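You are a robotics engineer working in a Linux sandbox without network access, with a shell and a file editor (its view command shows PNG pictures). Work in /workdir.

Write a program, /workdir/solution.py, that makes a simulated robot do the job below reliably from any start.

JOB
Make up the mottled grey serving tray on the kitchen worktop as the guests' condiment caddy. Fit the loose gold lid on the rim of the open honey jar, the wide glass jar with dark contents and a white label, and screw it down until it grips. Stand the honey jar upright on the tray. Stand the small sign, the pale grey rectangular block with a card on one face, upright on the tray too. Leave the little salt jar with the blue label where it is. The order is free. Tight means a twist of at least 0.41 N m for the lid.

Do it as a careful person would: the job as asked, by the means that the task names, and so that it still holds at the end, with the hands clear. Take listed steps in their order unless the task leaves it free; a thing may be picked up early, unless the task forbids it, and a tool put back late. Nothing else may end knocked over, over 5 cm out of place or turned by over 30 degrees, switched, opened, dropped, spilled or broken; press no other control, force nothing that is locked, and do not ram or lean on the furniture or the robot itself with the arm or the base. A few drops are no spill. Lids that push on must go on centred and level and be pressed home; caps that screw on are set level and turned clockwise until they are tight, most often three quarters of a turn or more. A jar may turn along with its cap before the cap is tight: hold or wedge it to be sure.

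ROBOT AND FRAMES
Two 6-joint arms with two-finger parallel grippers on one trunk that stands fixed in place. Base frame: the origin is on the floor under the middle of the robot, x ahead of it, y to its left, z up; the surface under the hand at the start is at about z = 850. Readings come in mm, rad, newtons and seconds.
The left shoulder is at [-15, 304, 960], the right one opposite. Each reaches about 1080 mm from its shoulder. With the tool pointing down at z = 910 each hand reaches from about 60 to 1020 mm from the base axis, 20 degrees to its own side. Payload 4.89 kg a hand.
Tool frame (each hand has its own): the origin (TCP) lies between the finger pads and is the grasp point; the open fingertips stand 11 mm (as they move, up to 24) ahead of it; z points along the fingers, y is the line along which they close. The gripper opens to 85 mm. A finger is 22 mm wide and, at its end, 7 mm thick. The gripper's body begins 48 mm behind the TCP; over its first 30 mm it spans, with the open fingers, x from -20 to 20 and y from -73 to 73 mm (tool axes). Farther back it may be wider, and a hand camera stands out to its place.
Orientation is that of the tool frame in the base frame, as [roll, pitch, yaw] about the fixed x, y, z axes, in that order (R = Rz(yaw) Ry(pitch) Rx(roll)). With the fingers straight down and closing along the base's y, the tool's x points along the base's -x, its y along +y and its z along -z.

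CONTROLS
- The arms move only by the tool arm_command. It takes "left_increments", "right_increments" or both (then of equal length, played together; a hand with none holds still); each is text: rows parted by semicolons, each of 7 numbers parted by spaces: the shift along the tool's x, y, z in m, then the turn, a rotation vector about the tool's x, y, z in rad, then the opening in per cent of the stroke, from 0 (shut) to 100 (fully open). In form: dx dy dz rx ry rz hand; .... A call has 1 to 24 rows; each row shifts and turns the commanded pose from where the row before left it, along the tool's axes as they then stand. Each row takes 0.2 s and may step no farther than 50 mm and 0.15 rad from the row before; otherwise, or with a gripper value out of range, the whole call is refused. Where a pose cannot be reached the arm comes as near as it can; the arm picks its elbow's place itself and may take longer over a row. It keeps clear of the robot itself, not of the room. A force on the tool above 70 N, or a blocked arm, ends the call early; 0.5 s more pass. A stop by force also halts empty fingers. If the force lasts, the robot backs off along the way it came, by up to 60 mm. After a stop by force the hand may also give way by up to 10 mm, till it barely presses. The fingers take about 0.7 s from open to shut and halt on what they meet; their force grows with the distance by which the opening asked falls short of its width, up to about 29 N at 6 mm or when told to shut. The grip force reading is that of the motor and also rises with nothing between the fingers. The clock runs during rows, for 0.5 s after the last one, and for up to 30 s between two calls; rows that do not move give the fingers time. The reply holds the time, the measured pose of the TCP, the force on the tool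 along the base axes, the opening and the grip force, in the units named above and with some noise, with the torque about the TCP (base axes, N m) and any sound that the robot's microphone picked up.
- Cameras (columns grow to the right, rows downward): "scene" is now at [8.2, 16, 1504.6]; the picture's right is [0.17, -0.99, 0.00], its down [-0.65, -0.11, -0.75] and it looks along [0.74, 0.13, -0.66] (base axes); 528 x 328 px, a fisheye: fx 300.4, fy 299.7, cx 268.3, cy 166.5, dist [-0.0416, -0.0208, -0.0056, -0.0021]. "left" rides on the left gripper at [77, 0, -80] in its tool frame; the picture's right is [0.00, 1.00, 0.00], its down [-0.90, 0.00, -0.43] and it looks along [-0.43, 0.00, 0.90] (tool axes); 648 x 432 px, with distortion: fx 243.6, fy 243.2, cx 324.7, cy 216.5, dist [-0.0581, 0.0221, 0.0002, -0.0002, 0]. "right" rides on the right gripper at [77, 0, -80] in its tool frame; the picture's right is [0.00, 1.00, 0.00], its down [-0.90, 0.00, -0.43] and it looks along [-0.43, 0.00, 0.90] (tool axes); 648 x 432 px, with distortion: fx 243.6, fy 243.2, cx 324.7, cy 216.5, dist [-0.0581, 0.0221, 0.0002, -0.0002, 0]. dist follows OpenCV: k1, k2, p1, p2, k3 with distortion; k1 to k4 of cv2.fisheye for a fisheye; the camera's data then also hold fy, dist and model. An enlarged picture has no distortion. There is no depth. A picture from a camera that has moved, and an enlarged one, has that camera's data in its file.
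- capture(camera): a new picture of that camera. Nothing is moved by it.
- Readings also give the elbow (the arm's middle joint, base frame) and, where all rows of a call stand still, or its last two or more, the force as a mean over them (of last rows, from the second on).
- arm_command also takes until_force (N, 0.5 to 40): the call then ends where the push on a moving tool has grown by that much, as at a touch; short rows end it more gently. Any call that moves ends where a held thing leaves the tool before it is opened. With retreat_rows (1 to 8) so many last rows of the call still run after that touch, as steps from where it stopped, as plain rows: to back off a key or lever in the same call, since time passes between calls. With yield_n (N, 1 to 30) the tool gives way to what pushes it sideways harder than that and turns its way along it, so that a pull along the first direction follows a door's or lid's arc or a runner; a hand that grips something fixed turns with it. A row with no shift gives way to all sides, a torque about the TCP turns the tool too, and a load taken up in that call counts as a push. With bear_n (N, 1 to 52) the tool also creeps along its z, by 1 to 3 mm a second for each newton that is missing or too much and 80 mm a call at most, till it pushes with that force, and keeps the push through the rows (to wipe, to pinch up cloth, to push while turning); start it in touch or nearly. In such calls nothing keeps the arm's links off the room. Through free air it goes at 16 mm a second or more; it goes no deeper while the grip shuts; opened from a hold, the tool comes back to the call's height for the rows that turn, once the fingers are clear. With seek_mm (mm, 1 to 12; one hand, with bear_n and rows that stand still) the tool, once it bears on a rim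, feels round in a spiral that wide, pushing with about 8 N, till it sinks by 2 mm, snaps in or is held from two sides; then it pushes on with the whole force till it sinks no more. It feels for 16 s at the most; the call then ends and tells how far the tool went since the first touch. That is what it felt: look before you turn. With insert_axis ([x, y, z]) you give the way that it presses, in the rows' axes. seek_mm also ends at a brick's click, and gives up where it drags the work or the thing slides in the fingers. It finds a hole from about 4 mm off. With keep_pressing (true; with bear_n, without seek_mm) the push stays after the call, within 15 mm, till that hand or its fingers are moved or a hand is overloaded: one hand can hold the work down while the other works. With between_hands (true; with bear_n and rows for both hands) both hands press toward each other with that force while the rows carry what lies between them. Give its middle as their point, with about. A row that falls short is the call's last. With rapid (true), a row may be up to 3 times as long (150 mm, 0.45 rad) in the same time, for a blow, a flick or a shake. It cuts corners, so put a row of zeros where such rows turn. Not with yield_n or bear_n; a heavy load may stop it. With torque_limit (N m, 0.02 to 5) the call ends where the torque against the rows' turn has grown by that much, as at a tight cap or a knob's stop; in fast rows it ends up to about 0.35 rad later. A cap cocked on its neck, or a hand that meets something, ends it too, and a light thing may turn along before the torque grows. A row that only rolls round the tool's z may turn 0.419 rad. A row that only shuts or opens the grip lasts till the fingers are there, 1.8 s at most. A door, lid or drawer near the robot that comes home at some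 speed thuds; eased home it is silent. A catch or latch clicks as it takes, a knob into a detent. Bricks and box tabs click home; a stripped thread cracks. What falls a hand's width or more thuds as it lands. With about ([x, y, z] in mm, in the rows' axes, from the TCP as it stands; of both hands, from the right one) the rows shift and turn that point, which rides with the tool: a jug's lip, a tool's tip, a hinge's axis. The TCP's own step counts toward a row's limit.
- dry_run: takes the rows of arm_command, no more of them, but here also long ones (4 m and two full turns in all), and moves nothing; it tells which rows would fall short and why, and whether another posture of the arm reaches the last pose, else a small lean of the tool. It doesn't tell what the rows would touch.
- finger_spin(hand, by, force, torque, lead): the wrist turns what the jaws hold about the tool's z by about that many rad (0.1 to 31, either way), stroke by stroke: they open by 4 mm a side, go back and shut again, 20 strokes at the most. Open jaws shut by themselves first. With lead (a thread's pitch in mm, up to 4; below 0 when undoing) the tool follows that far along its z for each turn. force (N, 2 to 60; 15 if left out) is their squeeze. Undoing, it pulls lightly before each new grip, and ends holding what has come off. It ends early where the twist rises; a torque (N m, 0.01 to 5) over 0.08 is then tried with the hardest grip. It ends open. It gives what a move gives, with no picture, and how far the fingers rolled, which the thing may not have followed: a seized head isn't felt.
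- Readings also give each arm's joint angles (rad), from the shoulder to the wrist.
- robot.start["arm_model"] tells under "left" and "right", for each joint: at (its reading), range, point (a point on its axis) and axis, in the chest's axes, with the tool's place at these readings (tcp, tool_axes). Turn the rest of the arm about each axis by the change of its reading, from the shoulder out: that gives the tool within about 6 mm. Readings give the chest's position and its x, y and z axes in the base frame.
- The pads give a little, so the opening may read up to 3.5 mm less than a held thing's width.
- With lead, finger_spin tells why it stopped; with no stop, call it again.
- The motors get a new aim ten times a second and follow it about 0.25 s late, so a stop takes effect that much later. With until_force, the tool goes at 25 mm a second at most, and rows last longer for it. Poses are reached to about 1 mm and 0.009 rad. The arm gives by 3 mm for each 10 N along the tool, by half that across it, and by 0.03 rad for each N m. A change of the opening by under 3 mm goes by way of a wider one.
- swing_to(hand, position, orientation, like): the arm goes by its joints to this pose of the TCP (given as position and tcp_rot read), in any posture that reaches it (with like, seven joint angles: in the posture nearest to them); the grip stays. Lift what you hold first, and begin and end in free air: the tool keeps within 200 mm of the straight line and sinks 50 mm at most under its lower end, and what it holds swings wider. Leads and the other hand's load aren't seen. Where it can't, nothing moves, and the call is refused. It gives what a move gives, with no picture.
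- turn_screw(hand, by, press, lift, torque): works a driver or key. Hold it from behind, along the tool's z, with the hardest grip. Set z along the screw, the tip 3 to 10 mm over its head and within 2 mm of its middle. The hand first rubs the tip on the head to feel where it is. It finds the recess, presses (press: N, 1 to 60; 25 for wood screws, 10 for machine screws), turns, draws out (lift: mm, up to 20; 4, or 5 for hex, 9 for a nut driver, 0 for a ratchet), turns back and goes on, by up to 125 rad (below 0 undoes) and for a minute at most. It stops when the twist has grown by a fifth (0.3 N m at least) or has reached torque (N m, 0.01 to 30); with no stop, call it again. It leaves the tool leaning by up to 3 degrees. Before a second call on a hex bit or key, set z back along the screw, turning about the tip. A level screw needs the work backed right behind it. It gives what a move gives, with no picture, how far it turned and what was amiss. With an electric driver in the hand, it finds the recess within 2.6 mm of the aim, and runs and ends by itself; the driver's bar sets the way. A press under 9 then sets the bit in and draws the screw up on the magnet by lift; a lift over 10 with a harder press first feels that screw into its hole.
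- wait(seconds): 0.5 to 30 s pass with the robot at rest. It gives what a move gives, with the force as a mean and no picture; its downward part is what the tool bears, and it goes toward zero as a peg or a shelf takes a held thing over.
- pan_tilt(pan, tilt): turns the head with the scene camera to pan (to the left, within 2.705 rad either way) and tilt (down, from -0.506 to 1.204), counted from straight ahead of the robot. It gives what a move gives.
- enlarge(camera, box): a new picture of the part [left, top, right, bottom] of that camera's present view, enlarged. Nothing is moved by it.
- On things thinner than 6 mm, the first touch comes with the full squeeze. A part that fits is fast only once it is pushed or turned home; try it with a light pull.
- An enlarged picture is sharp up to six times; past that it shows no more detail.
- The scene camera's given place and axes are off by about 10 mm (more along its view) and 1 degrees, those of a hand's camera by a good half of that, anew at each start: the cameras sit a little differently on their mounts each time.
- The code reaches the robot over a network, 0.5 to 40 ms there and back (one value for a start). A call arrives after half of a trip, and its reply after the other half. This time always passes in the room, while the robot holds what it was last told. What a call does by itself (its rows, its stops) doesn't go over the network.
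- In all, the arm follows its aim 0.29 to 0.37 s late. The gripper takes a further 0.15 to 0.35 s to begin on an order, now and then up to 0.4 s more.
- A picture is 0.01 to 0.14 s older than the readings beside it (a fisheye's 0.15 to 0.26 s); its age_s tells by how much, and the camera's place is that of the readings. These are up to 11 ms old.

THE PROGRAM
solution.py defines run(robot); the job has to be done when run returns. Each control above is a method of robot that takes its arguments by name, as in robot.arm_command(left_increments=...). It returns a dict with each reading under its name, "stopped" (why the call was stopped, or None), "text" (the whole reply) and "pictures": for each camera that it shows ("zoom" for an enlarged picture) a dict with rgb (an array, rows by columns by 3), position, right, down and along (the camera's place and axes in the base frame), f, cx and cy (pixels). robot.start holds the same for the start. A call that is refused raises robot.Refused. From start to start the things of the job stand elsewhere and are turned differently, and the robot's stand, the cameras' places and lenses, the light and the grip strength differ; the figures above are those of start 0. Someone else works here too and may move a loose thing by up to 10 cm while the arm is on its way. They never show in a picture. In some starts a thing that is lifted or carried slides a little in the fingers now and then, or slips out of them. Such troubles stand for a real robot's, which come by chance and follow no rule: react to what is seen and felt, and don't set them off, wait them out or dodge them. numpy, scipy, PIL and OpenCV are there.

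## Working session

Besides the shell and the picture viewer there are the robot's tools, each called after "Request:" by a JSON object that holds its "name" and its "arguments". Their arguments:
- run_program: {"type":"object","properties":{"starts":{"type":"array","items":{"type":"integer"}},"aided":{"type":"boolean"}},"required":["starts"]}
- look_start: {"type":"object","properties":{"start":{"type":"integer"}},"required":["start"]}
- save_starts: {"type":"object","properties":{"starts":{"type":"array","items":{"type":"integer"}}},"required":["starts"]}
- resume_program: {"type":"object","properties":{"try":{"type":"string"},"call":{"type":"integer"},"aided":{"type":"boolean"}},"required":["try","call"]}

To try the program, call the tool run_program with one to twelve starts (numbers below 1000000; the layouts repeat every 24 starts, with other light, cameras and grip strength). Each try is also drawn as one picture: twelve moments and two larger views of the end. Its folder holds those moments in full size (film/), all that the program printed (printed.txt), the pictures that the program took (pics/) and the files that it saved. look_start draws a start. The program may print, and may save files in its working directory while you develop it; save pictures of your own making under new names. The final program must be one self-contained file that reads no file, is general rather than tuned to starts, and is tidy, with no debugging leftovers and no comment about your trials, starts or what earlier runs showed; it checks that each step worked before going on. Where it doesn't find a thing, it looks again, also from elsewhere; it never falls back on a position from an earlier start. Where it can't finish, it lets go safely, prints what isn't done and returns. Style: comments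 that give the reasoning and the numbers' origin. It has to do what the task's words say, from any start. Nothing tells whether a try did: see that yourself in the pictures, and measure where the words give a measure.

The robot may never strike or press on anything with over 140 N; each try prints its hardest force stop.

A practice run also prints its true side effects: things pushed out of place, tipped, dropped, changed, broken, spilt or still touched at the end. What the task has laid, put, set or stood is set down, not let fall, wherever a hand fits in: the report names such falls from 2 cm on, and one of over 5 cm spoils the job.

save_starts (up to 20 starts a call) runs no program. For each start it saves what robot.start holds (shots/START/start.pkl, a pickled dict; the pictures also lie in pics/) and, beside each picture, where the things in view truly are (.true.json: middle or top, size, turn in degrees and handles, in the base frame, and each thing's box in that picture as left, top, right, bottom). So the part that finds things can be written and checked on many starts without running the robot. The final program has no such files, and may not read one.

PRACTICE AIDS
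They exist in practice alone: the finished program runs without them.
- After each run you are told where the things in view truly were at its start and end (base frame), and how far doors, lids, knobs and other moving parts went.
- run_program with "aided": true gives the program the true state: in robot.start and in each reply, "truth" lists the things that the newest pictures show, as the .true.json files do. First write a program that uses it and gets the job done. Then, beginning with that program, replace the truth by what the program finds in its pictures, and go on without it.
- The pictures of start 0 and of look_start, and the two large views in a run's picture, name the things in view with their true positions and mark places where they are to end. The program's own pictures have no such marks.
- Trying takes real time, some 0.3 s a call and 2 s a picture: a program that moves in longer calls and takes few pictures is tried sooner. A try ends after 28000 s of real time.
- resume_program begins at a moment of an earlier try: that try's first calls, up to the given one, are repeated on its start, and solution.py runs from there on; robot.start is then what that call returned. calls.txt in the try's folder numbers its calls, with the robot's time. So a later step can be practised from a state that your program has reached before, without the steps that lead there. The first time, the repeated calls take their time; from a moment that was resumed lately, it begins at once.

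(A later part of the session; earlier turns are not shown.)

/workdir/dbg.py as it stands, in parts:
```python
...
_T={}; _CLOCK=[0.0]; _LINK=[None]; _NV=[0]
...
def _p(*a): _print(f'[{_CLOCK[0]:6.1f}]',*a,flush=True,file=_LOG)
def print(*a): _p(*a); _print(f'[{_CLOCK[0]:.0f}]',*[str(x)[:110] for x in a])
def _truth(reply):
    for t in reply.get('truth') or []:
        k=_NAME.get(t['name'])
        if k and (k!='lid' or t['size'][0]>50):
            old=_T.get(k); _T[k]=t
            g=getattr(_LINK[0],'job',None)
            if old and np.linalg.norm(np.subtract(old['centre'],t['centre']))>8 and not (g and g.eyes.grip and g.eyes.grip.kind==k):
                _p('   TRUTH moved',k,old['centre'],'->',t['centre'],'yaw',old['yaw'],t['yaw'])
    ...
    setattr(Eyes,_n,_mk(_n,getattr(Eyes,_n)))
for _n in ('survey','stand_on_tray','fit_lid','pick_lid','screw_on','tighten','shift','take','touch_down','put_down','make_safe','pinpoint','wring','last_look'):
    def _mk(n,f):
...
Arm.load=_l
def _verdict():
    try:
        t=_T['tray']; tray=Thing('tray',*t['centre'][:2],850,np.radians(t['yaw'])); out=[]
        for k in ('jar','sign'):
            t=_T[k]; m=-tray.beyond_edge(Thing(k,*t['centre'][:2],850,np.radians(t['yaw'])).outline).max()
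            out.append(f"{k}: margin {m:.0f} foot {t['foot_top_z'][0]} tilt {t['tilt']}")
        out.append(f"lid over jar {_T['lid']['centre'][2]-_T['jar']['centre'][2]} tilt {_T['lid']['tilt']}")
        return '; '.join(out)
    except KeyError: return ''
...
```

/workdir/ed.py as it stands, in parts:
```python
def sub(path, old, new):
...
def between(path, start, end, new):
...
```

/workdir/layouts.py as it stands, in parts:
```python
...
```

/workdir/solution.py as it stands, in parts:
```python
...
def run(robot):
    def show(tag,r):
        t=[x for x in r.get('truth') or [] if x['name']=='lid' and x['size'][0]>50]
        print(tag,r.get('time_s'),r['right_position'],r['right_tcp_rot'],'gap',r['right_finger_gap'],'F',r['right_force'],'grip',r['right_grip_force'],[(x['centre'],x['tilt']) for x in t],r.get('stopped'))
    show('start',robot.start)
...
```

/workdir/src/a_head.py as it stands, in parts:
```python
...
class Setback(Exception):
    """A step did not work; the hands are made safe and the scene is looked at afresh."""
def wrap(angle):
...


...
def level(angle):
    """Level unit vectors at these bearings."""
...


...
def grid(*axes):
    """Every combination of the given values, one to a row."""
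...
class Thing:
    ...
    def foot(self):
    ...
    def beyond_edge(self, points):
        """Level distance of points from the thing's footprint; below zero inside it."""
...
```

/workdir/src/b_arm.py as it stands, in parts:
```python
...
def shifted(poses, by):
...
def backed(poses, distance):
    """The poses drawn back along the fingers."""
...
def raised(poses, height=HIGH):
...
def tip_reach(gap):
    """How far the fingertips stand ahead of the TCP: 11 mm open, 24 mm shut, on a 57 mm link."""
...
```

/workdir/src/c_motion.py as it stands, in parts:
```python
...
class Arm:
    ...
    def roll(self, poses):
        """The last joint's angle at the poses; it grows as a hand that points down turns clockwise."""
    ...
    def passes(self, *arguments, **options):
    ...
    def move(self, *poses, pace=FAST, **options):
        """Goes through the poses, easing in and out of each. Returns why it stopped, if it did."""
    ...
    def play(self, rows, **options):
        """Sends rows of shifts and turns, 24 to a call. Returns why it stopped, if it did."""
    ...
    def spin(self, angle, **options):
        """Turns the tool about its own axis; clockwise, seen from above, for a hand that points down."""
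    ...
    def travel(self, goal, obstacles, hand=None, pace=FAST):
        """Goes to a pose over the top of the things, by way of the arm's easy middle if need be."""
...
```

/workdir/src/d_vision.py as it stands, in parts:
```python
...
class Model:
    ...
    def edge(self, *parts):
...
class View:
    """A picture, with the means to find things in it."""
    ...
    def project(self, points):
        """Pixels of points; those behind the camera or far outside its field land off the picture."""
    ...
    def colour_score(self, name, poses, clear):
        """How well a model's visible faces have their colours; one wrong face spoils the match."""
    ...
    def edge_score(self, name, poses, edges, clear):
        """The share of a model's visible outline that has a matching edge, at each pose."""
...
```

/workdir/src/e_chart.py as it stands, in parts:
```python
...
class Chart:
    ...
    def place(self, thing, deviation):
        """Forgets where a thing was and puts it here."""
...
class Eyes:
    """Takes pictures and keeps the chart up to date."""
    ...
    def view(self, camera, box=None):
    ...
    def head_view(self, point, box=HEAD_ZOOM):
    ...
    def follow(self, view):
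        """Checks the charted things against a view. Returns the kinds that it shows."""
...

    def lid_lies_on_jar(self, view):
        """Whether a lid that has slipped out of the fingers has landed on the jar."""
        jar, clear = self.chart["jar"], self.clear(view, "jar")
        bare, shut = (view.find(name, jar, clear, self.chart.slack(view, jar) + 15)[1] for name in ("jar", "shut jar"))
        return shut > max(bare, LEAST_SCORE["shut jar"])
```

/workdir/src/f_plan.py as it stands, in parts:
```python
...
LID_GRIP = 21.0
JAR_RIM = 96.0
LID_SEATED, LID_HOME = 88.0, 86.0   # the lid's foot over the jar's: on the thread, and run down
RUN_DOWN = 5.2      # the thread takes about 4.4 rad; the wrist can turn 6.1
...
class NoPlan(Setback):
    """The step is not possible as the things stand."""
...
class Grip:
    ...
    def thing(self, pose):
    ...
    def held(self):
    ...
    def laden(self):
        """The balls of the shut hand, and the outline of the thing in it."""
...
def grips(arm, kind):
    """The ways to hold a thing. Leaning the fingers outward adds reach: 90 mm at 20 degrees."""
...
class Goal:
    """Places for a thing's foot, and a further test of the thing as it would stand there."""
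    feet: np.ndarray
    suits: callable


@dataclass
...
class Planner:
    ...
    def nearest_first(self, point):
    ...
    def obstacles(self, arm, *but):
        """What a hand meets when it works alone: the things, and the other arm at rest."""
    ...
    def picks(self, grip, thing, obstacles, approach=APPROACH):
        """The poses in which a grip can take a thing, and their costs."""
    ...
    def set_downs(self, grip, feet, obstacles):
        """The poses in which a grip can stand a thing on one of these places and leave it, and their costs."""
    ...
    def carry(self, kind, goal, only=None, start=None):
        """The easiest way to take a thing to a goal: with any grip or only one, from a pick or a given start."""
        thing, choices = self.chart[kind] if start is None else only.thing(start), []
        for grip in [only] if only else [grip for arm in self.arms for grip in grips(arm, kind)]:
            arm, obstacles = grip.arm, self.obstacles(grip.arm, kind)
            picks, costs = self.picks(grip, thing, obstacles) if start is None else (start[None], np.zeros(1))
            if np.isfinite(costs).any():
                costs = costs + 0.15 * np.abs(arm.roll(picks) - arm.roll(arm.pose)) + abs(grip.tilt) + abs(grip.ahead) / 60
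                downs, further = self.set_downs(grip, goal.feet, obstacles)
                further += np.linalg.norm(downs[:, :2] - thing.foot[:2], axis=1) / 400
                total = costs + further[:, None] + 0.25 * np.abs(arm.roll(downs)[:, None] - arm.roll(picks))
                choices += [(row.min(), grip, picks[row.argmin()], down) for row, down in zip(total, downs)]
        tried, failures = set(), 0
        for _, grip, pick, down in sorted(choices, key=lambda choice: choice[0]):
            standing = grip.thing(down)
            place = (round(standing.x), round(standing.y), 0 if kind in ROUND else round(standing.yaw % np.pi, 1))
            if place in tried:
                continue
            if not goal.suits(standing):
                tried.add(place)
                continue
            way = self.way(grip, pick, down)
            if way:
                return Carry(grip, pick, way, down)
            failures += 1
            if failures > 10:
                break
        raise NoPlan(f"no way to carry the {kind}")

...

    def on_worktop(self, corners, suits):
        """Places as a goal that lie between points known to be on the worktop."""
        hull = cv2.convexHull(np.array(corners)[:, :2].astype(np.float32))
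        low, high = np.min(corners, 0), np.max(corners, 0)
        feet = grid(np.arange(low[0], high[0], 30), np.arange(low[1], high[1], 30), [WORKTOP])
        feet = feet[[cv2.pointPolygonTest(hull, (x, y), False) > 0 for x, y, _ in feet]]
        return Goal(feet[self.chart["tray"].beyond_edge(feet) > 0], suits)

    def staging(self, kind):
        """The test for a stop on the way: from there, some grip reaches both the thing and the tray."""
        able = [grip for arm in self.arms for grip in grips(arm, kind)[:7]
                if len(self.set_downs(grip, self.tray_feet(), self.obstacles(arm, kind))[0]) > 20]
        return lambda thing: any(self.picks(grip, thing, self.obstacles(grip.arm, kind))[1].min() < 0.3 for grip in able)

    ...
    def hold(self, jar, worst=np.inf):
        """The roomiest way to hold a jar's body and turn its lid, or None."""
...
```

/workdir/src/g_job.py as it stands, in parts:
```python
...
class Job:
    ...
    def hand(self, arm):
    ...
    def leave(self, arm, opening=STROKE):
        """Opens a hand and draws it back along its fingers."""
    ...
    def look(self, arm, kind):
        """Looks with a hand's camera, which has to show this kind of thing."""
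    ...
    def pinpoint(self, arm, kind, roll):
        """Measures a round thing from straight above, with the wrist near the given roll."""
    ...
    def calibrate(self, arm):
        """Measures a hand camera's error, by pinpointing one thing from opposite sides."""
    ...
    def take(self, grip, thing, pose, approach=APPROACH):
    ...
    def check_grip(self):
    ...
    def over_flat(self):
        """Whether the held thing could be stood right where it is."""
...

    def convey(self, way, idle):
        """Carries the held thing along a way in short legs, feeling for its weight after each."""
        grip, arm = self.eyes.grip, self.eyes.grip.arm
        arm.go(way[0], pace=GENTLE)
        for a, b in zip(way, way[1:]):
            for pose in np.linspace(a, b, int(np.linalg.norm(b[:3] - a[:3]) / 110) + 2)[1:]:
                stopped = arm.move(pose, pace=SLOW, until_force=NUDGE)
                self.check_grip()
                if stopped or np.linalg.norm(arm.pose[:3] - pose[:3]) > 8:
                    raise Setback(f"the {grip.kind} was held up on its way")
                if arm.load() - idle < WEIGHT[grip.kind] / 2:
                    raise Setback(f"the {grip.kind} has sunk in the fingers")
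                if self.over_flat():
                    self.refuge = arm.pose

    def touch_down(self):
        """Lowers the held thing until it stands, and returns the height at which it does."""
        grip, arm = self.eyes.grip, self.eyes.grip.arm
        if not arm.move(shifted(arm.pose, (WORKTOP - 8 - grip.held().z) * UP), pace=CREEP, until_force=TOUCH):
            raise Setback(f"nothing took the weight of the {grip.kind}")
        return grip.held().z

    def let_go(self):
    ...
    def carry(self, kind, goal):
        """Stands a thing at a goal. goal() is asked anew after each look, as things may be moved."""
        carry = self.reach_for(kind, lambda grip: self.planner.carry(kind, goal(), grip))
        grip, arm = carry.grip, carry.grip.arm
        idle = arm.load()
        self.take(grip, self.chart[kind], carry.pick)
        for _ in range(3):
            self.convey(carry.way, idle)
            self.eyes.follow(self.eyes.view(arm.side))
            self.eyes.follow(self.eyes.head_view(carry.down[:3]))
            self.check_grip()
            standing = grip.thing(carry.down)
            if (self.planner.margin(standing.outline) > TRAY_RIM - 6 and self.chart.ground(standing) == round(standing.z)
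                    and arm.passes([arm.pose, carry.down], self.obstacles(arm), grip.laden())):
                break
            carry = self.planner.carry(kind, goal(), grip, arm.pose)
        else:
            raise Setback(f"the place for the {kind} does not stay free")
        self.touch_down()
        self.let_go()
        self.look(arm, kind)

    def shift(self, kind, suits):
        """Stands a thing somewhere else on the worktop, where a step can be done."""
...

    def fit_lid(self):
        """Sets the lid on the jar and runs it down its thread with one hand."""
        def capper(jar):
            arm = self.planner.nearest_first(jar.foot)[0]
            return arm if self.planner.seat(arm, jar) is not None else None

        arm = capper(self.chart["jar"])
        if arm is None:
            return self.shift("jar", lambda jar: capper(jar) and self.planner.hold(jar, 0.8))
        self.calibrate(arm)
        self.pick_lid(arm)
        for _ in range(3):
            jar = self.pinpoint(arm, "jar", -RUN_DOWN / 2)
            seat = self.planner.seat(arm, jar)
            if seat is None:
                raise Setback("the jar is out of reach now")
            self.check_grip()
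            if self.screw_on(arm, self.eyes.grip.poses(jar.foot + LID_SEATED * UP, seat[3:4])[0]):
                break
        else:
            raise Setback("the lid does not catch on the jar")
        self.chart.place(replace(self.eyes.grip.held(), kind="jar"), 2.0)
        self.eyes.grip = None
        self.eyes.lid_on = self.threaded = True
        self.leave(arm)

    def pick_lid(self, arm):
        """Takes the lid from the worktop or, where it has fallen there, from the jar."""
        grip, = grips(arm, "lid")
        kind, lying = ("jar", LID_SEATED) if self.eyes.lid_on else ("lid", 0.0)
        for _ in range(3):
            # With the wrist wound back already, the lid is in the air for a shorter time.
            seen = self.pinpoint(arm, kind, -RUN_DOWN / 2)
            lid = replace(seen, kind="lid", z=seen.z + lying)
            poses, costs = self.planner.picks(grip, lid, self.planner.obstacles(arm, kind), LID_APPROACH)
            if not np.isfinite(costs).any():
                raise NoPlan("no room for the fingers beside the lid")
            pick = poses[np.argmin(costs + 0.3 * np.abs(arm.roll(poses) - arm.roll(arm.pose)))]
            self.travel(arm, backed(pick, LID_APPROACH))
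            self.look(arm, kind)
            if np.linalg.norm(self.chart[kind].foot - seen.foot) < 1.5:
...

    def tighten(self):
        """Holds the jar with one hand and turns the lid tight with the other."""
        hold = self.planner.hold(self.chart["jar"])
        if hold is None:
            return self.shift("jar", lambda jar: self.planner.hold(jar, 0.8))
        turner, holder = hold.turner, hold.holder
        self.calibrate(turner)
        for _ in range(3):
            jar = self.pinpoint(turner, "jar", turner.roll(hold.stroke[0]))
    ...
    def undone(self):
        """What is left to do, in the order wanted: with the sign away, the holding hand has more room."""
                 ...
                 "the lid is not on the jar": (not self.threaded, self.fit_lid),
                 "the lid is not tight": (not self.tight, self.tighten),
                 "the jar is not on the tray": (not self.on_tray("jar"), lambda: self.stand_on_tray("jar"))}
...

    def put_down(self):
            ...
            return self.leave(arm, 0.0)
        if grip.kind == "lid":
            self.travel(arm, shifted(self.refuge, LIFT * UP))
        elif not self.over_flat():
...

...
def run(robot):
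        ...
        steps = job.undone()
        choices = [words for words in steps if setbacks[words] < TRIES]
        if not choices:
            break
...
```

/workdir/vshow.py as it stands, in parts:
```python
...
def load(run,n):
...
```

```bash
cd /workdir && cat vshow.py ed.py build.sh; ./build.sh; cat > t_held.py <<'E'
import pickle,glob,sys,time
import numpy as np, cv2
from solution import *
def fit(view,pose,grip_h=21.0):
    clear=np.ones_like(view.open)
    best=np.array([0.0,14.0])
    for step,counts in ((3.0,(5,9)),(0.6,(5,5))):
        offs=best+grid(*[np.arange(-c,c+1) for c in counts])*step
        poses=np.c_[pose[:3]-grip_h*UP+offs[:,:1]*level(pose[3])+offs[:,1:]*UP,np.zeros(len(offs))]
        edges=cv2.GaussianBlur(view.edges,(0,0),step*0.9) if step>1 else view.edges
        sc=view.edge_score('lid',poses,edges,clear)*view.colour_score('lid',poses,clear)
        best=offs[sc.argmax()]
    return best,sc.max(),poses[sc.argmax()]
ims=[]
for f in sorted(glob.glob('runs/*/v*.pkl')):
    v=pickle.load(open(f,'rb'))
    if v.get('held') and v['held']['kind']=='lid' and v['camera']!='scene':
        s=v['camera']; view=View(s,v['pic']); view.eye,view.axes=v['eye'],v['axes']
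        ax=Rotation.from_euler('xyz',v['read'][s+'_tcp_rot']).as_matrix()
        pose=np.array([*v['read'][s+'_position'],np.arctan2(ax[0,1],-ax[1,1]),0])
        t=v['truth']['lid']; d=np.array(t['centre'])-7*UP-(pose[:3]-21*UP)
        b,sc,p=fit(view,pose)
        print(f[5:],'true',round(d@level(pose[3]),1),round(d[2],1),'tilt',t['tilt'],'fit',b.round(1),round(sc,2))
        im=v['pic']['rgb'][...,::-1].copy()
        for r,h in ((28.5,13),(29.7,0)):
            for q in view.project(p[:3]+h*UP+r*level(np.linspace(0,6.28,40))): cv2.circle(im,tuple(q.round().astype(int)),1,(0,0,255),-1)
        ims.append(im[220:432,200:450])
ims=ims[-20:]; ims+=[ims[0]*0]*(-len(ims)%5)
cv2.imwrite('/tmp/m.png',np.vstack([np.hstack(ims[i:i+5]) for i in range(0,len(ims),5)]))
E
python3 t_held.py
```

```text
"""python3 vshow.py out run:n[:kind] ...  -- saved views with the true (green) and found (red) models."""
import sys,pickle,glob,numpy as np,cv2
exec(''.join(open(f).read() for f in sorted(glob.glob('src/[a-e]_*.py'))))
def load(run,n):
    d=pickle.load(open(f'runs/{run}/v{int(n):03d}.pkl','rb'))
    v=View(d['camera'],d['pic']); v.eye,v.axes=d['eye'],d['axes']; v.open=d['open'].astype(np.float32)
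    return d,v
def true_thing(d,k):
    t=d['truth'][k]; return Thing(k,t['centre'][0],t['centre'][1],t['foot_top_z'][0],np.radians(t['yaw']))
def draw(img,v,name,th,col,s):
    turns,eye=v.placed(name,np.array([[*th.foot,th.yaw]]))
    for u in v.project(th.foot+MODELS[name].edges[:,0]@turns[0]): cv2.circle(img,tuple((u*s).round().astype(int)),1,col,-1)
def clear_for(d,v,k):
    return v.clear_of([Thing(**t) for t in d['things'] if t['kind'] not in (k,'tray')]+([Thing(**d['held'])] if d['held'] else []))
if __name__=='__main__':
    ims=[]
    for a in sys.argv[2:]:
        run,n,*k=a.split(':'); d,v=load(run,n); s=700/v.rgb.shape[1]
        img=cv2.resize(v.rgb,None,fx=s,fy=s).copy()
        for kind in k:
            name='shut jar' if kind=='jar' and d['lid_on'] else kind
            clear=clear_for(d,v,kind); th=true_thing(d,kind)
            img[cv2.resize(clear,img.shape[1::-1])<.5,2]=140
            f,sc=v.find(name,th,clear,130); g,sc0=v.find(name,th,clear,10,0.1)
            P=np.array([[*g.foot,g.yaw]])
            print(a,'in_sight %.2f'%v.in_sight(th,clear),'true %.2f (col %.2f edge %.2f)'%(sc0,v.colour_score(name,P,clear)[0],v.edge_score(name,P,v.edges,clear)[0]),'wide %.2f'%sc,(f.foot-th.foot).round(),'%.0f'%np.degrees(wrap(2*(f.yaw-th.yaw))/2))
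            draw(img,v,name,th,(0,255,0),s); draw(img,v,name,f,(255,0,0),s)
        cv2.putText(img,a,(4,14),0,.5,(255,255,0)); ims.append(img)
    H=max(len(i) for i in ims); ims=[cv2.copyMakeBorder(i,0,H-len(i),0,0,0) for i in ims]
    if len(ims)%2: ims.append(0*ims[0])
    cv2.imwrite(sys.argv[1],np.vstack([np.hstack(ims[i:i+2]) for i in range(0,len(ims),2)])[...,::-1])
def sub(path, old, new):
    s=open(path).read(); assert s.count(old)==1, (path, old, s.count(old)); open(path,'w').write(s.replace(old,new))
def between(path, start, end, new):
    s=open(path).read(); assert s.count(start)==1,(path,start,s.count(start)); a=s.index(start); b=s.index(end,a+1) if end else len(s)
    open(path,'w').write(s[:a]+new+s[b:])
A,B,C,D,E,F,G=['src/'+n+'.py' for n in 'a_head b_arm c_motion d_vision e_chart f_plan g_job'.split()]
#!/bin/bash
cd /workdir; cat src/[a-g]_*.py > solution.py; [ "$1" = dbg ] && cat dbg.py >> solution.py; python3 -c "import ast;ast.parse(open('solution.py').read())" && wc -l solution.py
1674 solution.py
011_start21/v018.pkl true 1.3 -0.7 tilt 0 fit [-2.4 -5.8] 0.8
011_start4/v017.pkl true 1.2 -0.8 tilt 1 fit [ -3. -10.] 0.81
013_start0/v017.pkl true -0.4 -1.1 tilt 1 fit [-4.2 -9.4] 0.8
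013_start1/v014.pkl true -0.6 -0.5 tilt 0 fit [-4.8 -7.6] 0.8
013_start16/v017.pkl true 0.7 -5.9 tilt 0 fit [ -1.8 -11.2] 0.87
013_start16/v018.pkl true 0.6 -5.5 tilt 0 fit [-0.6 -7. ] 0.85
013_start16/v019.pkl true 0.5 -6.1 tilt 1 fit [ -1.2 -10. ] 0.85
013_start16/v022.pkl true 2.2 -0.2 tilt 0 fit [-0.6 -4.6] 0.85
013_start2/v017.pkl true 1.2 -0.6 tilt 0 fit [-1.8 -4. ] 0.78
013_start21/v012.pkl true 1.0 -0.9 tilt 1 fit [-0.6 -4. ] 0.86
013_start3/v018.pkl true -0.5 0.5 tilt 2 fit [-3. -7.] 0.83
013_start4/v015.pkl true 0.9 -2.0 tilt 0 fit [-1.8 -8.2] 0.77
013_start6/v023.pkl true -0.4 -1.3 tilt 0 fit [-3.6 -8.2] 0.83
016_start2/v014.pkl true -0.2 35.9 tilt 1 fit [-2.4 33.2] 0.74
016_start2/v015.pkl true -0.4 34.9 tilt 1 fit [-3.6 31.4] 0.79
016_start2/v016.pkl true -0.9 35.2 tilt 1 fit [-4.2 30.2] 0.77
016_start2/v021.pkl true -0.3 36.4 tilt 2 fit [-6. 29.] 0.75
016_start21/v012.pkl true -0.6 1.4 tilt 0 fit [-1.2 -1. ] 0.83
016_start6/v015.pkl true -0.8 0.6 tilt 0 fit [-6.  -8.8] 0.82
```

View /tmp/m.png

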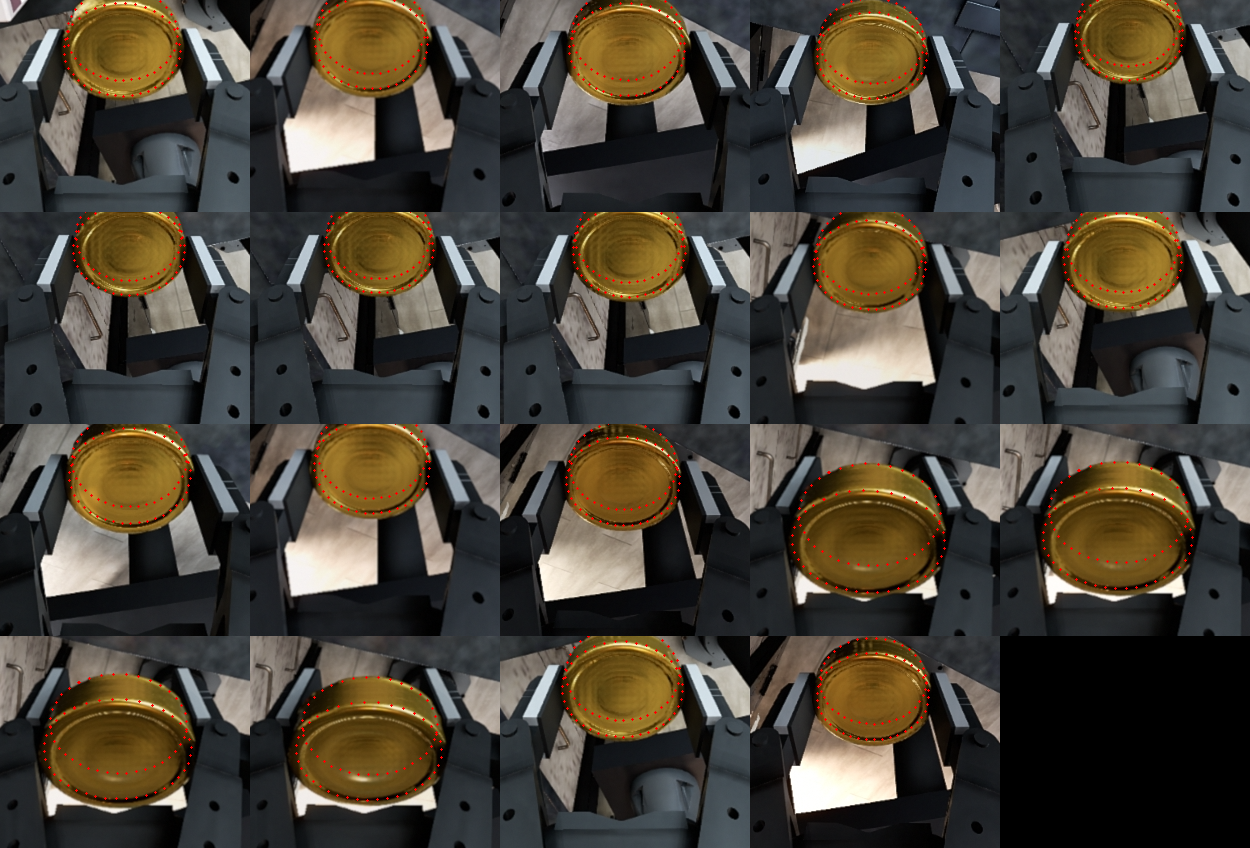

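```bash
cd /workdir && python3 - <<'E'
from ed import *
between('t_held.py','def fit(','ims=[]','''def fit(view,pose,grip_h=21.0):
    clear=np.ones_like(view.open)
    offs=np.arange(-12,44,1.0)
    poses=np.c_[pose[:3]+np.outer(offs-grip_h,UP),0*offs]
    edges=cv2.GaussianBlur(view.edges,(0,0),2.0)
    sc=view.edge_score('lid',poses,edges,clear)*view.colour_score('lid',poses,clear)**2
    far=sc[np.abs(offs-offs[sc.argmax()])>7].max()
    return np.array([offs[sc.argmax()],far]),sc.max(),poses[sc.argmax()]
''')
sub('t_held.py','b.round(1)','b.round(2)')
E
python3 t_held.py; grep "dis#" runs/016_start16/log.txt | awk '{print}' | sed -n 36,48p | cut -c1-140; grep -n "take lid" runs/016_start16/log.txt | head -3
```

```text
011_start21/v018.pkl true 1.3 -0.7 tilt 0 fit [-2.    0.37] 0.75
011_start4/v017.pkl true 1.2 -0.8 tilt 1 fit [-1.    0.53] 0.72
013_start0/v017.pkl true -0.4 -1.1 tilt 1 fit [1.   0.45] 0.68
013_start1/v014.pkl true -0.6 -0.5 tilt 0 fit [1.   0.44] 0.64
013_start16/v017.pkl true 0.7 -5.9 tilt 0 fit [-7.    0.27] 0.74
013_start16/v018.pkl true 0.6 -5.5 tilt 0 fit [-6.    0.28] 0.73
013_start16/v019.pkl true 0.5 -6.1 tilt 1 fit [-8.    0.32] 0.74
013_start16/v022.pkl true 2.2 -0.2 tilt 0 fit [-2.    0.46] 0.79
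013_start2/v017.pkl true 1.2 -0.6 tilt 0 fit [0.   0.44] 0.69
013_start21/v012.pkl true 1.0 -0.9 tilt 1 fit [-2.    0.35] 0.77
013_start3/v018.pkl true -0.5 0.5 tilt 2 fit [1.   0.38] 0.73
013_start4/v015.pkl true 0.9 -2.0 tilt 0 fit [-3.    0.47] 0.7
013_start6/v023.pkl true -0.4 -1.3 tilt 0 fit [-1.    0.45] 0.68
016_start2/v014.pkl true -0.2 35.9 tilt 1 fit [37.    0.32] 0.69
016_start2/v015.pkl true -0.4 34.9 tilt 1 fit [37.   0.3] 0.71
016_start2/v016.pkl true -0.9 35.2 tilt 1 fit [37.    0.33] 0.64
016_start2/v021.pkl true -0.3 36.4 tilt 2 fit [36.    0.34] 0.66
016_start21/v012.pkl true -0.6 1.4 tilt 0 fit [2.  0.4] 0.73
016_start6/v015.pkl true -0.8 0.6 tilt 0 fit [1.   0.46] 0.7
[ 249.4]  dis#45 s: lid w0.00 | jar w0.52/w0.18 (-1.1,-0.4 ±0)
[ 252.8]  dis#46 s: lid w0.49 | jar w0.54/w0.13 (-1.1,-0.4 ±0)
[ 254.7]  dis#47 l: lid w0.10 | jar w0.18/w0.16 (-1.1,-0.4 ±0)
[ 256.1]  dis#48 r: lid w0.00 | jar w0.00/w0.00 (-1.1,-0.4 ±0)
[ 260.2]  dis#49 l: lid w0.13 | jar w0.72/w0.00 (-1.1,-0.4 ±0)
[ 263.6]  dis#50 l: lid w0.52 | jar w0.74/w0.00 (-1.1,-0.4 ±0)
[ 267.8]  dis#51 l: lid w0.47 | jar w0.13/w0.00 (-1.1,-0.4 ±0)
[ 272.6]  dis#52 l: lid w0.11 | jar w0.39/w0.07 (-1.2,-0.4 ±0)
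[ 279.3]  dis#53 s: lid w0.00 | jar w0.52/w0.17 (-1.2,-0.4 ±0)
[ 282.8]  dis#54 s: lid w0.00 | jar w0.52/w0.18 (-1.1,-0.4 ±0)
[ 286.3]  dis#55 s: lid w0.50 | jar w0.53/w0.12 (-1.2,-0.4 ±0)
[ 288.4]  dis#56 l: lid w0.07 | jar w0.19/w0.13 (-1.2,-0.4 ±0)
[ 289.8]  dis#57 r: lid w0.00 | jar w0.00/w0.00 (-1.2,-0.4 ±0)
40:[ 120.3] take lid left tilt 0 ahead 0 heading -45 [590.7 229.3 871. ]
```

```bash
cd /workdir && awk -F'[][]' '$2+0>306 && $2+0<362' runs/016_start16/log.txt | cut -c1-220; cat plib.py
```

```text
[ 306.3]  fol#61 l: tray 0.75 (-0.4,0.5,-0d ±4) | salt 0.60 (-0.6,-0.4 ±4) | jar 0.33/w0.33 (-1.1,-0.4 ±0)
[ 306.3]  dis#61 l: lid w0.12 | jar w0.33/w0.08 (-1.1,-0.4 ±0)
[ 306.3] fit_lid 
[ 306.3] pick_lid 
[ 306.3] Setback: the lid has not been found.
[ 306.3] make_safe 
[ 306.3] put_down 
[ 310.9] survey 
[ 313.2]  fol#62 s: tray 0.81 (-0.4,0.5,-0d ±4) | salt 0.24/w0.24 (-0.6,-0.4 ±4) | sign 0.58/w0.58 (-0.8,0.2,-1d ±4) | jar 0.53 (-1.1,-0.4 ±0)
[ 313.2]  dis#62 s: lid w0.00 | jar w0.52/w0.16 (-1.1,-0.4 ±0)
[ 316.8]  fol#63 s: sign 0.58/w0.58 (-0.8,0.1,-1d ±4) | jar 0.52 (-1.1,-0.4 ±0)
[ 316.8]  dis#63 s: lid w0.00 | jar w0.53/w0.18 (-1.1,-0.4 ±0)
[ 320.1]  fol#64 s: tray 0.76 (-0.3,0.4,-0d ±4) | salt 0.28/w0.28 (-0.6,-0.5 ±4) | sign 0.61/w0.60 (-0.8,0.2,-1d ±4) | jar 0.53 (-1.1,-0.4 ±0)
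[ 320.1]  dis#64 s: lid w0.50 | jar w0.53/w0.13 (-1.1,-0.4 ±0)
[ 322.0]  fol#65 l: jar 0.08/w0.27 (-1.1,-0.4 ±0)
[ 322.0]  dis#65 l: lid w0.14 | jar w0.19/w0.14 (-1.1,-0.4 ±0)
[ 323.4]  fol#66 r: 
[ 323.4]  dis#66 r: lid w0.00 | jar w0.00/w0.00 (-1.1,-0.4 ±0)
[ 327.5]  fol#67 l: tray 0.87 (-0.3,0.4,-0d ±4) | salt 0.45 (-0.6,-0.4 ±4) | sign 0.25 (-0.7,0.1,-1d ±4) | jar 0.73 (-1.2,-0.4 ±0)
[ 327.5]  dis#67 l: lid w0.13 | jar w0.73/w0.00 (-1.2,-0.4 ±0)
[ 330.8]  fol#68 l: tray 0.74 (-0.3,0.4,-0d ±4) | salt 0.66 (-0.7,-0.4 ±4) | sign 0.66/w0.66 (-0.8,0.1,-1d ±4) | jar 0.74 (-1.2,-0.4 ±0)
[ 330.8]  dis#68 l: lid w0.49 | jar w0.74/w0.00 (-1.2,-0.4 ±0)
[ 335.0]  fol#69 l: tray 0.77 (-0.3,0.4,-0d ±4) | salt 0.78 (-0.7,-0.4 ±4) | sign 0.87 (-0.8,0.1,-1d ±4)
[ 335.0]  dis#69 l: lid w0.48 | jar w0.12/w0.00 (-1.1,-0.4 ±0)
[ 339.6]  fol#70 l: tray 0.74 (-0.3,0.5,-0d ±4) | salt 0.59 (-0.6,-0.4 ±4) | jar 0.35/w0.34 (-1.2,-0.4 ±0)
[ 339.6]  dis#70 l: lid w0.12 | jar w0.34/w0.07 (-1.2,-0.4 ±0)
[ 339.6] tighten 
[ 345.5]  fol#71 l: jar 0.79 (-1.1,-0.4 ±0)
[ 345.5]   pinpoint jar -0.9,-0.4 ±0.4 cam [-2.9  3.1 -6.8 -0.9 -0.  -0.3]
[ 348.7]  fol#72 l: salt 0.13 (-0.5,-0.5 ±3) | sign 0.11 (-0.7,0.1,-1d ±4) | jar 0.58 (-0.9,-0.4 ±0)
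[ 353.1]    twist 0.005 heading 78.4 F [ 0.1  0.6 -0.2] rel 65.0
[ 361.1] Setback: the left fingers shut to 53 mm, not 60.
[ 361.1] make_safe 
[ 361.1] put_down 
import time,pickle,sys
exec(''.join(open(f'src/{n}.py').read() for n in ('a_head','b_arm','c_motion','d_vision','e_chart','f_plan')))
np.set_printoptions(precision=2,suppress=True,linewidth=200)
import layouts
SALT={13:(720,313),16:(766,180),21:(720,211),23:(778,180)}
def setup(s,seed=None):
    start,th=layouts.layout(Thing,s)
    if s in SALT: th['salt']=Thing('salt',*SALT[s])
    if seed is not None:
        rng=np.random.default_rng([s,seed]); d=rng.uniform(-50,50,2)
        for t in th.values(): t.x+=d[0]; t.y+=d[1]
        for _ in range(100):
            k=rng.choice(['jar','sign','lid']); n=replace(th[k]); a=rng.uniform(0,6.28); r=rng.uniform(30,100); n.x+=r*np.cos(a); n.y+=r*np.sin(a)
            if all(o.beyond_edge(n.outline).min()>10 for o in th.values() if o.kind!=k): th[k]=n; break
    class R: pass
    R.start=dict(start); link=Link(R); arms=[Arm(link,x) for x in ('left','right')]
    for a in arms:
        link.readings[a.side+'_position']=a.rest[:3]; link.readings[a.side+'_tcp_rot']=Rotation.from_matrix(tool_axes(a.rest)).as_euler('xyz')
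    chart=Chart()
    for t in th.values(): chart.place(t,2.0)
    return chart,arms,Planner(chart,arms)
def say(c):
    t=c.grip.thing(c.down)
    return f"{c.grip.arm.side[0]} t{np.degrees(c.grip.tilt):.0f} a{c.grip.ahead:.0f} w{len(c.way)} turn{np.degrees(c.way[-1][3]-c.way[0][3]):.0f}"
def simulate(s,seed=None):
    chart,arms,P=setup(s,seed); corners=[t.foot for t in chart.things()]; log=[]; t0=time.time()
    def do(kind,goal,tag):
        c=P.carry(kind,goal); old=chart[kind]; t=c.grip.thing(c.down); chart.place(t,2.0)
        log.append(f"{tag}[{say(c)} "+(f"m{P.margin(t.outline):.0f}]" if t.z>851 else f"({old.x:.0f},{old.y:.0f})->({t.x:.0f},{t.y:.0f})]"))
    def to_tray(kind,later):
        try: do(kind,P.on_tray(kind,later),kind)
        except NoPlan:
            do(kind,P.on_worktop(corners,P.staging(kind)),'STAGE-'+kind); do(kind,P.on_tray(kind,later),kind)
    def close():
        arm=P.nearest_first(chart['jar'].foot)[0]
        if P.seat(arm,chart['jar']) is None:
            do('jar',P.on_worktop(corners,lambda j:P.seat(P.nearest_first(j.foot)[0],j) is not None and P.hold(j,1.0)),'OPEN-MOVE')
        g=grips(arm,'lid')[0]
        if not np.isfinite(P.picks(g,chart['lid'],P.obstacles(arm,'lid'))[1]).any(): log.append('NO LID PICK')
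        chart.known.discard('lid')
        h=P.hold(chart['jar'])
        if not h:
            do('jar',P.on_worktop(corners,lambda j:P.hold(j,1.0)),'MOVE'); h=P.hold(chart['jar'])
        c=[w for w in (0.2,0.4,0.6,0.8,1.0,1.5,2,9) if P.hold(chart['jar'],w)][0]
        log.append(f"hold[{h.holder.side[0]} h{np.degrees(h.pose[3]):.0f} t{np.degrees(h.pose[4]):.0f} z{h.pose[2]-850:.0f} c{c}]")
    for name,f in (('sign',lambda:to_tray('sign','jar')),('close',close),('jar',lambda:to_tray('jar',None))):
        try: f()
        except NoPlan as e: log.append(f'FAIL {name}')
    return f"{s:2d} "+' '.join(log)+f" {time.time()-t0:.0f}s"
if __name__=='__main__':
    seed=None if sys.argv[1]=='-' else int(sys.argv[1])
    for s in range(int(sys.argv[2]),int(sys.argv[3])): print(simulate(s,seed),flush=True)
```

```bash
cd /workdir && python3 - <<'E'
from ed import *
# ---- eyes
sub(E,'''    def lid_lies_on_jar(self, view):''','''    def lid_in_fingers(self):
        """How far the held lid has slid up between the pads, to about 2 mm."""
        view = self.view(self.grip.arm.side)
        rises = np.arange(-12.0, 44.0)      # from the fingertips to the pads' other end
        poses = [*self.grip.held().foot, 0] + np.outer(rises, [*UP, 0])
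        edges, clear = cv2.GaussianBlur(view.edges, (0, 0), 2.0), np.ones_like(view.open)
        score = view.edge_score("lid", poses, edges, clear) * view.colour_score("lid", poses, clear) ** 2
        if score.max() < 0.7 * LEAST_SCORE["lid"]:
            raise Setback("the lid sits askew in the fingers")
        return rises[score.argmax()]

    def lid_lies_on_jar(self, view):''')
# ---- planner
sub(F,'''    """Places for a thing's foot, and a further test of the thing as it would stand there."""
    feet: np.ndarray
    suits: callable
''','''    """Places for a thing's foot, and a further test of the thing as it would stand there."""
    feet: np.ndarray
    suits: callable = bool
    near: Thing = None      # places near this are preferred; by default, near where the thing stands
''')
sub(F,'''                further += np.linalg.norm(downs[:, :2] - thing.foot[:2], axis=1) / 400''',
'''                further += np.linalg.norm(downs[:, :2] - (goal.near or thing).foot[:2], axis=1) / 400''')
sub(F,'''    def on_worktop(self, corners, suits):''','''    def on_worktop(self, corners, suits=bool):''')
sub(F,'''    def staging(self, kind):''','''    def beside(self, jar, corners):
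        """Places for the lid next to the jar, best toward the tray and so away from the worktop's edge."""
        feet = self.on_worktop(corners).feet
        return Goal(feet[jar.beyond_edge(feet) < BESIDE], near=self.chart["tray"])

    def staging(self, kind):''')
sub(F,'''JAR_RIM = 96.0
''','''JAR_RIM, JAR_SHOULDER = 96.0, 76.0  # the second is where fingers that are shut on the lid would land
BESIDE = 85.0       # from the jar's side to the lid's middle: room for the hand
''')
# ---- job
between(G,'    def convey(self, way, idle):','    def touch_down','''    def convey(self, way, idle):
        """Carries the held thing along a way in short legs, feeling for its weight after each."""
        grip, arm = self.eyes.grip, self.eyes.grip.arm
        arm.go(way[0], pace=GENTLE)
        for a, b in zip(way, way[1:]):
            for pose in np.linspace(a, b, int(np.linalg.norm(b[:3] - a[:3]) / 110) + 2)[1:]:
                # So light a push may be the sensor's noise; what is in the way stops the hand twice.
                stopped = all(arm.move(pose, pace=SLOW, until_force=NUDGE) for _ in range(2))
                self.check_grip()
                if stopped or np.linalg.norm(arm.pose[:3] - pose[:3]) > 8:
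                    raise Setback(f"the {grip.kind} was held up on its way")
                if grip.kind in WEIGHT and arm.load() - idle < WEIGHT[grip.kind] / 2:
                    raise Setback(f"the {grip.kind} has sunk in the fingers")
                if self.over_flat():
                    self.refuge = arm.pose

''')
between(G,'    def fit_lid(self):','    def tighten','''    def fit_lid(self):
        """Sets the lid on the jar and runs it down its thread with one hand."""
        def capper(jar):
            arm = self.planner.nearest_first(jar.foot)[0]
            return arm if self.planner.seat(arm, jar) is not None else None

        arm = capper(self.chart["jar"])
        if arm is None:
            return self.shift("jar", lambda jar: capper(jar) and self.planner.hold(jar, 0.8))
        self.calibrate(arm)
        jar = self.pinpoint(arm, "jar", -RUN_DOWN / 2)
        seat = self.planner.seat(arm, jar)
        if seat is None:
            raise Setback("the jar is out of reach now")
        grip, beside = grips(arm, "lid")[0], self.planner.beside(jar, list(self.stood.values()))
        if self.eyes.lid_on:
            refuges, costs = self.planner.set_downs(grip, beside.feet, self.obstacles(arm))
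            self.travel(arm, backed(seat, LID_APPROACH))
            self.take(grip, replace(jar, z=jar.z + LID_SEATED), seat, LID_APPROACH)
            self.eyes.lid_on, self.refuge = False, refuges[costs.argmin()] if len(costs) else self.refuge
        else:
            self.pick_lid(grip)
            seat = self.bring_lid(jar, seat[3:4], beside)
        self.screw_on(arm, seat)
        self.chart.place(replace(self.eyes.grip.held(), kind="jar"), 2.0)
        self.eyes.grip = None
        self.eyes.lid_on = self.threaded = True
        self.leave(arm)

    def pick_lid(self, grip):
        arm = grip.arm
        for _ in range(3):
            lid = self.pinpoint(arm, "lid", -RUN_DOWN / 2)
            poses, costs = self.planner.picks(grip, lid, self.planner.obstacles(arm, "lid"), LID_APPROACH)
            if not np.isfinite(costs).any():
                raise NoPlan("no room for the fingers beside the lid")
            # The wrist is best wound back already, ready to turn the lid.
            pick = poses[np.argmin(costs + 0.3 * np.abs(arm.roll(poses) + RUN_DOWN / 2))]
            self.travel(arm, backed(pick, LID_APPROACH))
            self.look(arm, "lid")
            if np.linalg.norm(self.chart["lid"].foot - lid.foot) < 1.5:
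                return self.take(grip, lid, pick, LID_APPROACH)
        raise Setback("the lid does not hold still")

    def bring_lid(self, jar, heading, beside):
        """Sets the held lid on the jar's neck, and returns the hand's pose for a lid on its thread.

        A lid that falls from a height may roll off the worktop, so it rises only next to the jar.
        """
        grip, arm = self.eyes.grip, self.eyes.grip.arm
        self.convey(self.planner.carry("lid", beside, grip, arm.pose).way, idle=0.0)
        self.eyes.follow(self.eyes.head_view(jar.foot))
        seat = grip.poses(jar.foot + LID_SEATED * UP, heading)[0]
        above = shifted(seat, 22 * UP)      # 14 mm over the rim, as the lid may have slid down
        way = [raised(arm.pose, above[2]), above]
        if (np.linalg.norm(self.chart["jar"].foot - jar.foot) > 2
                or not arm.passes([arm.pose, *way], self.obstacles(arm), grip.laden())):
            raise Setback("things have been moved since the lid was taken")
        self.check_grip()
        arm.go(*way, within=0.8)
        self.check_grip()
        rise = self.eyes.lid_in_fingers()
        if abs(rise) > 3:
            grip.height -= rise
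            seat = shifted(seat, -rise * UP)
        lowest = jar.z + JAR_SHOULDER + tip_reach(grip.width)
        stopped = arm.move(raised(shifted(seat, -6 * UP), lowest), pace=CREEP, until_force=3.0)
        self.check_grip()
        if seat[2] < lowest + 4:
            # The fingers cannot go deep enough. They let the lid down the last bit, to grip it anew.
            arm.play(STILL * 4, bear_n=PRESS)
            self.let_go()
            raise Setback("the lid has slid up in the fingers")
        if not stopped:
            raise Setback("the lid has not met the jar")
        return seat

    def screw_on(self, arm, seat):
        """Turns the lid under a light press; the thread has to draw it down."""
        arm.play(STILL * 4, bear_n=PRESS)
        if arm.pose[2] > seat[2] + 2.5:     # the lid rests on the rim
            arm.play(STILL * 4, bear_n=PRESS, seek_mm=4)
        seated = arm.pose
        # The free jar centres itself under the lid, and turns along once the lid is home.
        arm.spin(RUN_DOWN, bear_n=PRESS, torque_limit=0.3)
        self.check_grip()
        if seated[2] - arm.pose[2] < THREAD_SINK:
            # Turning back frees a lid that has gone on askew.
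            arm.spin(arm.roll(seated) - arm.roll(arm.pose), bear_n=PRESS)
            raise Setback("the lid does not catch on the jar")

''')
between(G,'''        if grip.kind == "lid":
            self.travel(arm, shifted(self.refuge''','        self.touch_down()\n        self.let_go()\n\n    def make_safe','''        if not self.over_flat() or grip.held().z > WORKTOP + 2 * LIFT:
            clear = shifted(arm.pose, LIFT * UP)
            low = raised(self.refuge, WORKTOP + LIFT + grip.height)
            arm.go(clear, raised(low, clear[2]), low, pace=GENTLE)
''')
sub(G,'''        choices = [words for words in steps if setbacks[words] < TRIES]
''','''        choices = [words for words, step in steps.items() if step and setbacks[words] < TRIES]
''')
sub(G,'''(not self.tight, self.tighten),''','''(not self.tight, self.threaded and self.tighten),''')
# ---- shim
sub('dbg.py',"'fit_lid','pick_lid','screw_on',","'fit_lid','pick_lid','bring_lid','screw_on',")
sub('dbg.py',"def _verdict():",'''_lif=Eyes.lid_in_fingers
def _li(self):
    g=self.grip; t=_T.get('lid'); d=np.array(t['centre'])-7*UP-g.held().foot if t else None
    j=np.subtract(t['centre'],_T['jar']['centre'])[:2] if t else None
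    try: r=_lif(self)
    except Setback: _p('  lid in fingers: askew, true',d); raise
    _p('  lid in fingers',r,'true',d,'tilt',t and t['tilt'],'over jar',j)
    if abs(r)>3: print('note: lid slid',r)
    return r
Eyes.lid_in_fingers=_li
def _verdict():''')
sub('dbg.py',"not (g and g.eyes.grip and g.eyes.grip.kind==k):","not (g and g.eyes.grip and g.eyes.grip.kind in (k,'jar' if k=='lid' else k)):")
# ---- offline planner test
sub('plib.py',"""        if not np.isfinite(P.picks(g,chart['lid'],P.obstacles(arm,'lid'))[1]).any(): log.append('NO LID PICK')
""","""        poses,costs=P.picks(g,chart['lid'],P.obstacles(arm,'lid'),LID_APPROACH)
        if not np.isfinite(costs).any(): log.append('NO LID PICK')
        else:
            pick=poses[np.argmin(costs+0.3*np.abs(arm.roll(poses)+RUN_DOWN/2))]; jar=chart['jar']; lid=chart['lid']
            chart.known.discard('lid'); goal=P.beside(jar,corners)
            try:
                c=P.carry('lid',goal,g,pick); above=shifted(P.seat(arm,jar),22*UP); e=c.way[-1]
                ok=arm.passes([e,raised(e,above[2]),above],P.obstacles(arm),g.laden(),flipped=False)
                log.append(f"lid[n{len(goal.feet)} w{len(c.way)} d{np.linalg.norm((lid.foot-jar.foot)):.0f}->{np.linalg.norm((e[:2]-jar.foot[:2])):.0f} z{e[2]-871:.0f} turn{np.degrees(wrap(above[3]-e[3])):.0f}{'' if ok else ' NO RISE'}]")
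            except NoPlan: log.append(f'NO BESIDE n{len(goal.feet)}')
""")
E
./build.sh dbg; export OMP_NUM_THREADS=1; (python3 plib.py - 0 12 > /tmp/a.txt & python3 plib.py - 12 24 > /tmp/b.txt; wait); cat /tmp/a.txt /tmp/b.txt | sed 's/hold.*jar\[/jar[/' | cut -c1-170
```

```text
1819 solution.py
 0 STAGE-sign[l t-40 a0 w2 turn-12 (903,-2)->(855,-71)] sign[r t-40 a0 w4 turn-30 m48] lid[n26 w5 d154->110 z28 turn14] jar[r t-28 a0 w5 turn0 m41] 6s
 1 sign[r t-28 a0 w4 turn-18 m47] lid[n30 w3 d99->102 z12 turn-150] jar[r t-15 a0 w4 turn-15 m41] 4s
 2 sign[r t40 a0 w4 turn-28 m53] lid[n33 w2 d254->118 z12 turn102] jar[r t-28 a0 w5 turn0 m40] 3s
 3 sign[r t-40 a0 w4 turn-24 m47] OPEN-MOVE[r t-15 a0 w2 turn0 (890,-155)->(861,-152)] lid[n40 w2 d233->90 z12 turn134] jar[r t-28 a0 w5 turn0 m61] 5s
 4 sign[r t40 a0 w4 turn-5 m52] lid[n22 w2 d199->103 z12 turn16] jar[r t-28 a0 w4 turn-15 m45] 4s
 5 STAGE-sign[l t-28 a0 w2 turn-14 (871,24)->(825,-35)] sign[r t-28 a0 w4 turn-90 m46] lid[n27 w2 d127->119 z12 turn57] jar[r t-40 a0 w5 turn0 m40] 6s
 6 sign[r t-52 a20 w4 turn-3 m49] lid[n21 w2 d261->91 z12 turn50] jar[r t-28 a0 w4 turn-15 m61] 3s
 7 sign[r t-52 a0 w4 turn14 m49] lid[n29 w4 d142->105 z12 turn-17] jar[r t-28 a0 w4 turn0 m41] 4s
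 8 sign[r t-28 a0 w4 turn-17 m54] lid[n20 w3 d144->115 z12 turn15] jar[r t-15 a0 w4 turn-30 m46] 6s
 9 sign[r t-28 a0 w4 turn-30 m49] lid[n23 w2 d269->95 z12 turn81] jar[r t-40 a0 w6 turn-15 m41] 4s
10 sign[r t-28 a0 w4 turn-28 m46] lid[n14 w2 d109->120 z12 turn30] jar[r t-15 a0 w4 turn-15 m46] 7s
11 sign[r t-40 a0 w2 turn-9 m48] lid[n16 w2 d219->105 z12 turn49] jar[r t-28 a0 w4 turn-30 m41] 4s
12 sign[r t-40 a0 w2 turn-18 m52] lid[n18 w3 d195->106 z12 turn14] jar[r t-28 a0 w4 turn-15 m46] 4s
13 sign[l t-28 a0 w4 turn21 m49] lid[n31 w2 d171->114 z12 turn17] jar[l t-28 a0 w5 turn15 m45] 8s
14 sign[r t-28 a0 w4 turn-5 m52] lid[n22 w2 d184->97 z12 turn79] jar[r t-15 a0 w4 turn-15 m40] 5s
15 sign[r t-52 a0 w4 turn11 m47] lid[n22 w3 d143->118 z12 turn16] jar[r t-28 a0 w4 turn0 m41] 3s
16 sign[l t-28 a0 w4 turn-14 m52] lid[n39 w2 d210->113 z12 turn61] MOVE[l t0 a0 w2 turn0 (694,412)->(680,390)] jar[l t-15 a0 w4 turn0 m45] 8s
17 sign[r t-40 a0 w4 turn-3 m57] lid[n20 w2 d200->96 z12 turn45] jar[r t-28 a0 w5 turn-15 m41] 4s
18 sign[r t-40 a0 w4 turn-18 m48] lid[n29 w3 d140->117 z12 turn71] jar[r t-28 a0 w4 turn0 m41] 4s
19 sign[r t-40 a0 w4 turn-9 m53] lid[n19 w2 d170->106 z12 turn17] jar[r t-28 a0 w4 turn-15 m40] 3s
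20 STAGE-sign[l t-40 a0 w2 turn-12 (887,56)->(855,0)] sign[r t-40 a0 w4 turn-30 m52] lid[n25 w2 d194->110 z12 turn18] jar[r t-28 a0 w4 turn-15 m45] 9s
21 sign[l t-28 a0 w4 turn-1 m47] lid[n24 w2 d131->96 z12 turn13] jar[l t-15 a0 w4 turn0 m40] 9s
22 sign[l t-15 a0 w4 turn-9 m50] lid[n22 w3 d106->107 z12 turn169] MOVE[l t0 a0 w2 turn0 (686,276)->(620,300)] jar[l t-28 a0 w5 turn30 m45] 10s
23 sign[l t-15 a0 w4 turn-21 m47] lid[n23 w2 d197->97 z12 turn36] jar[l t0 a0 w4 turn-15 m45] 9s
```

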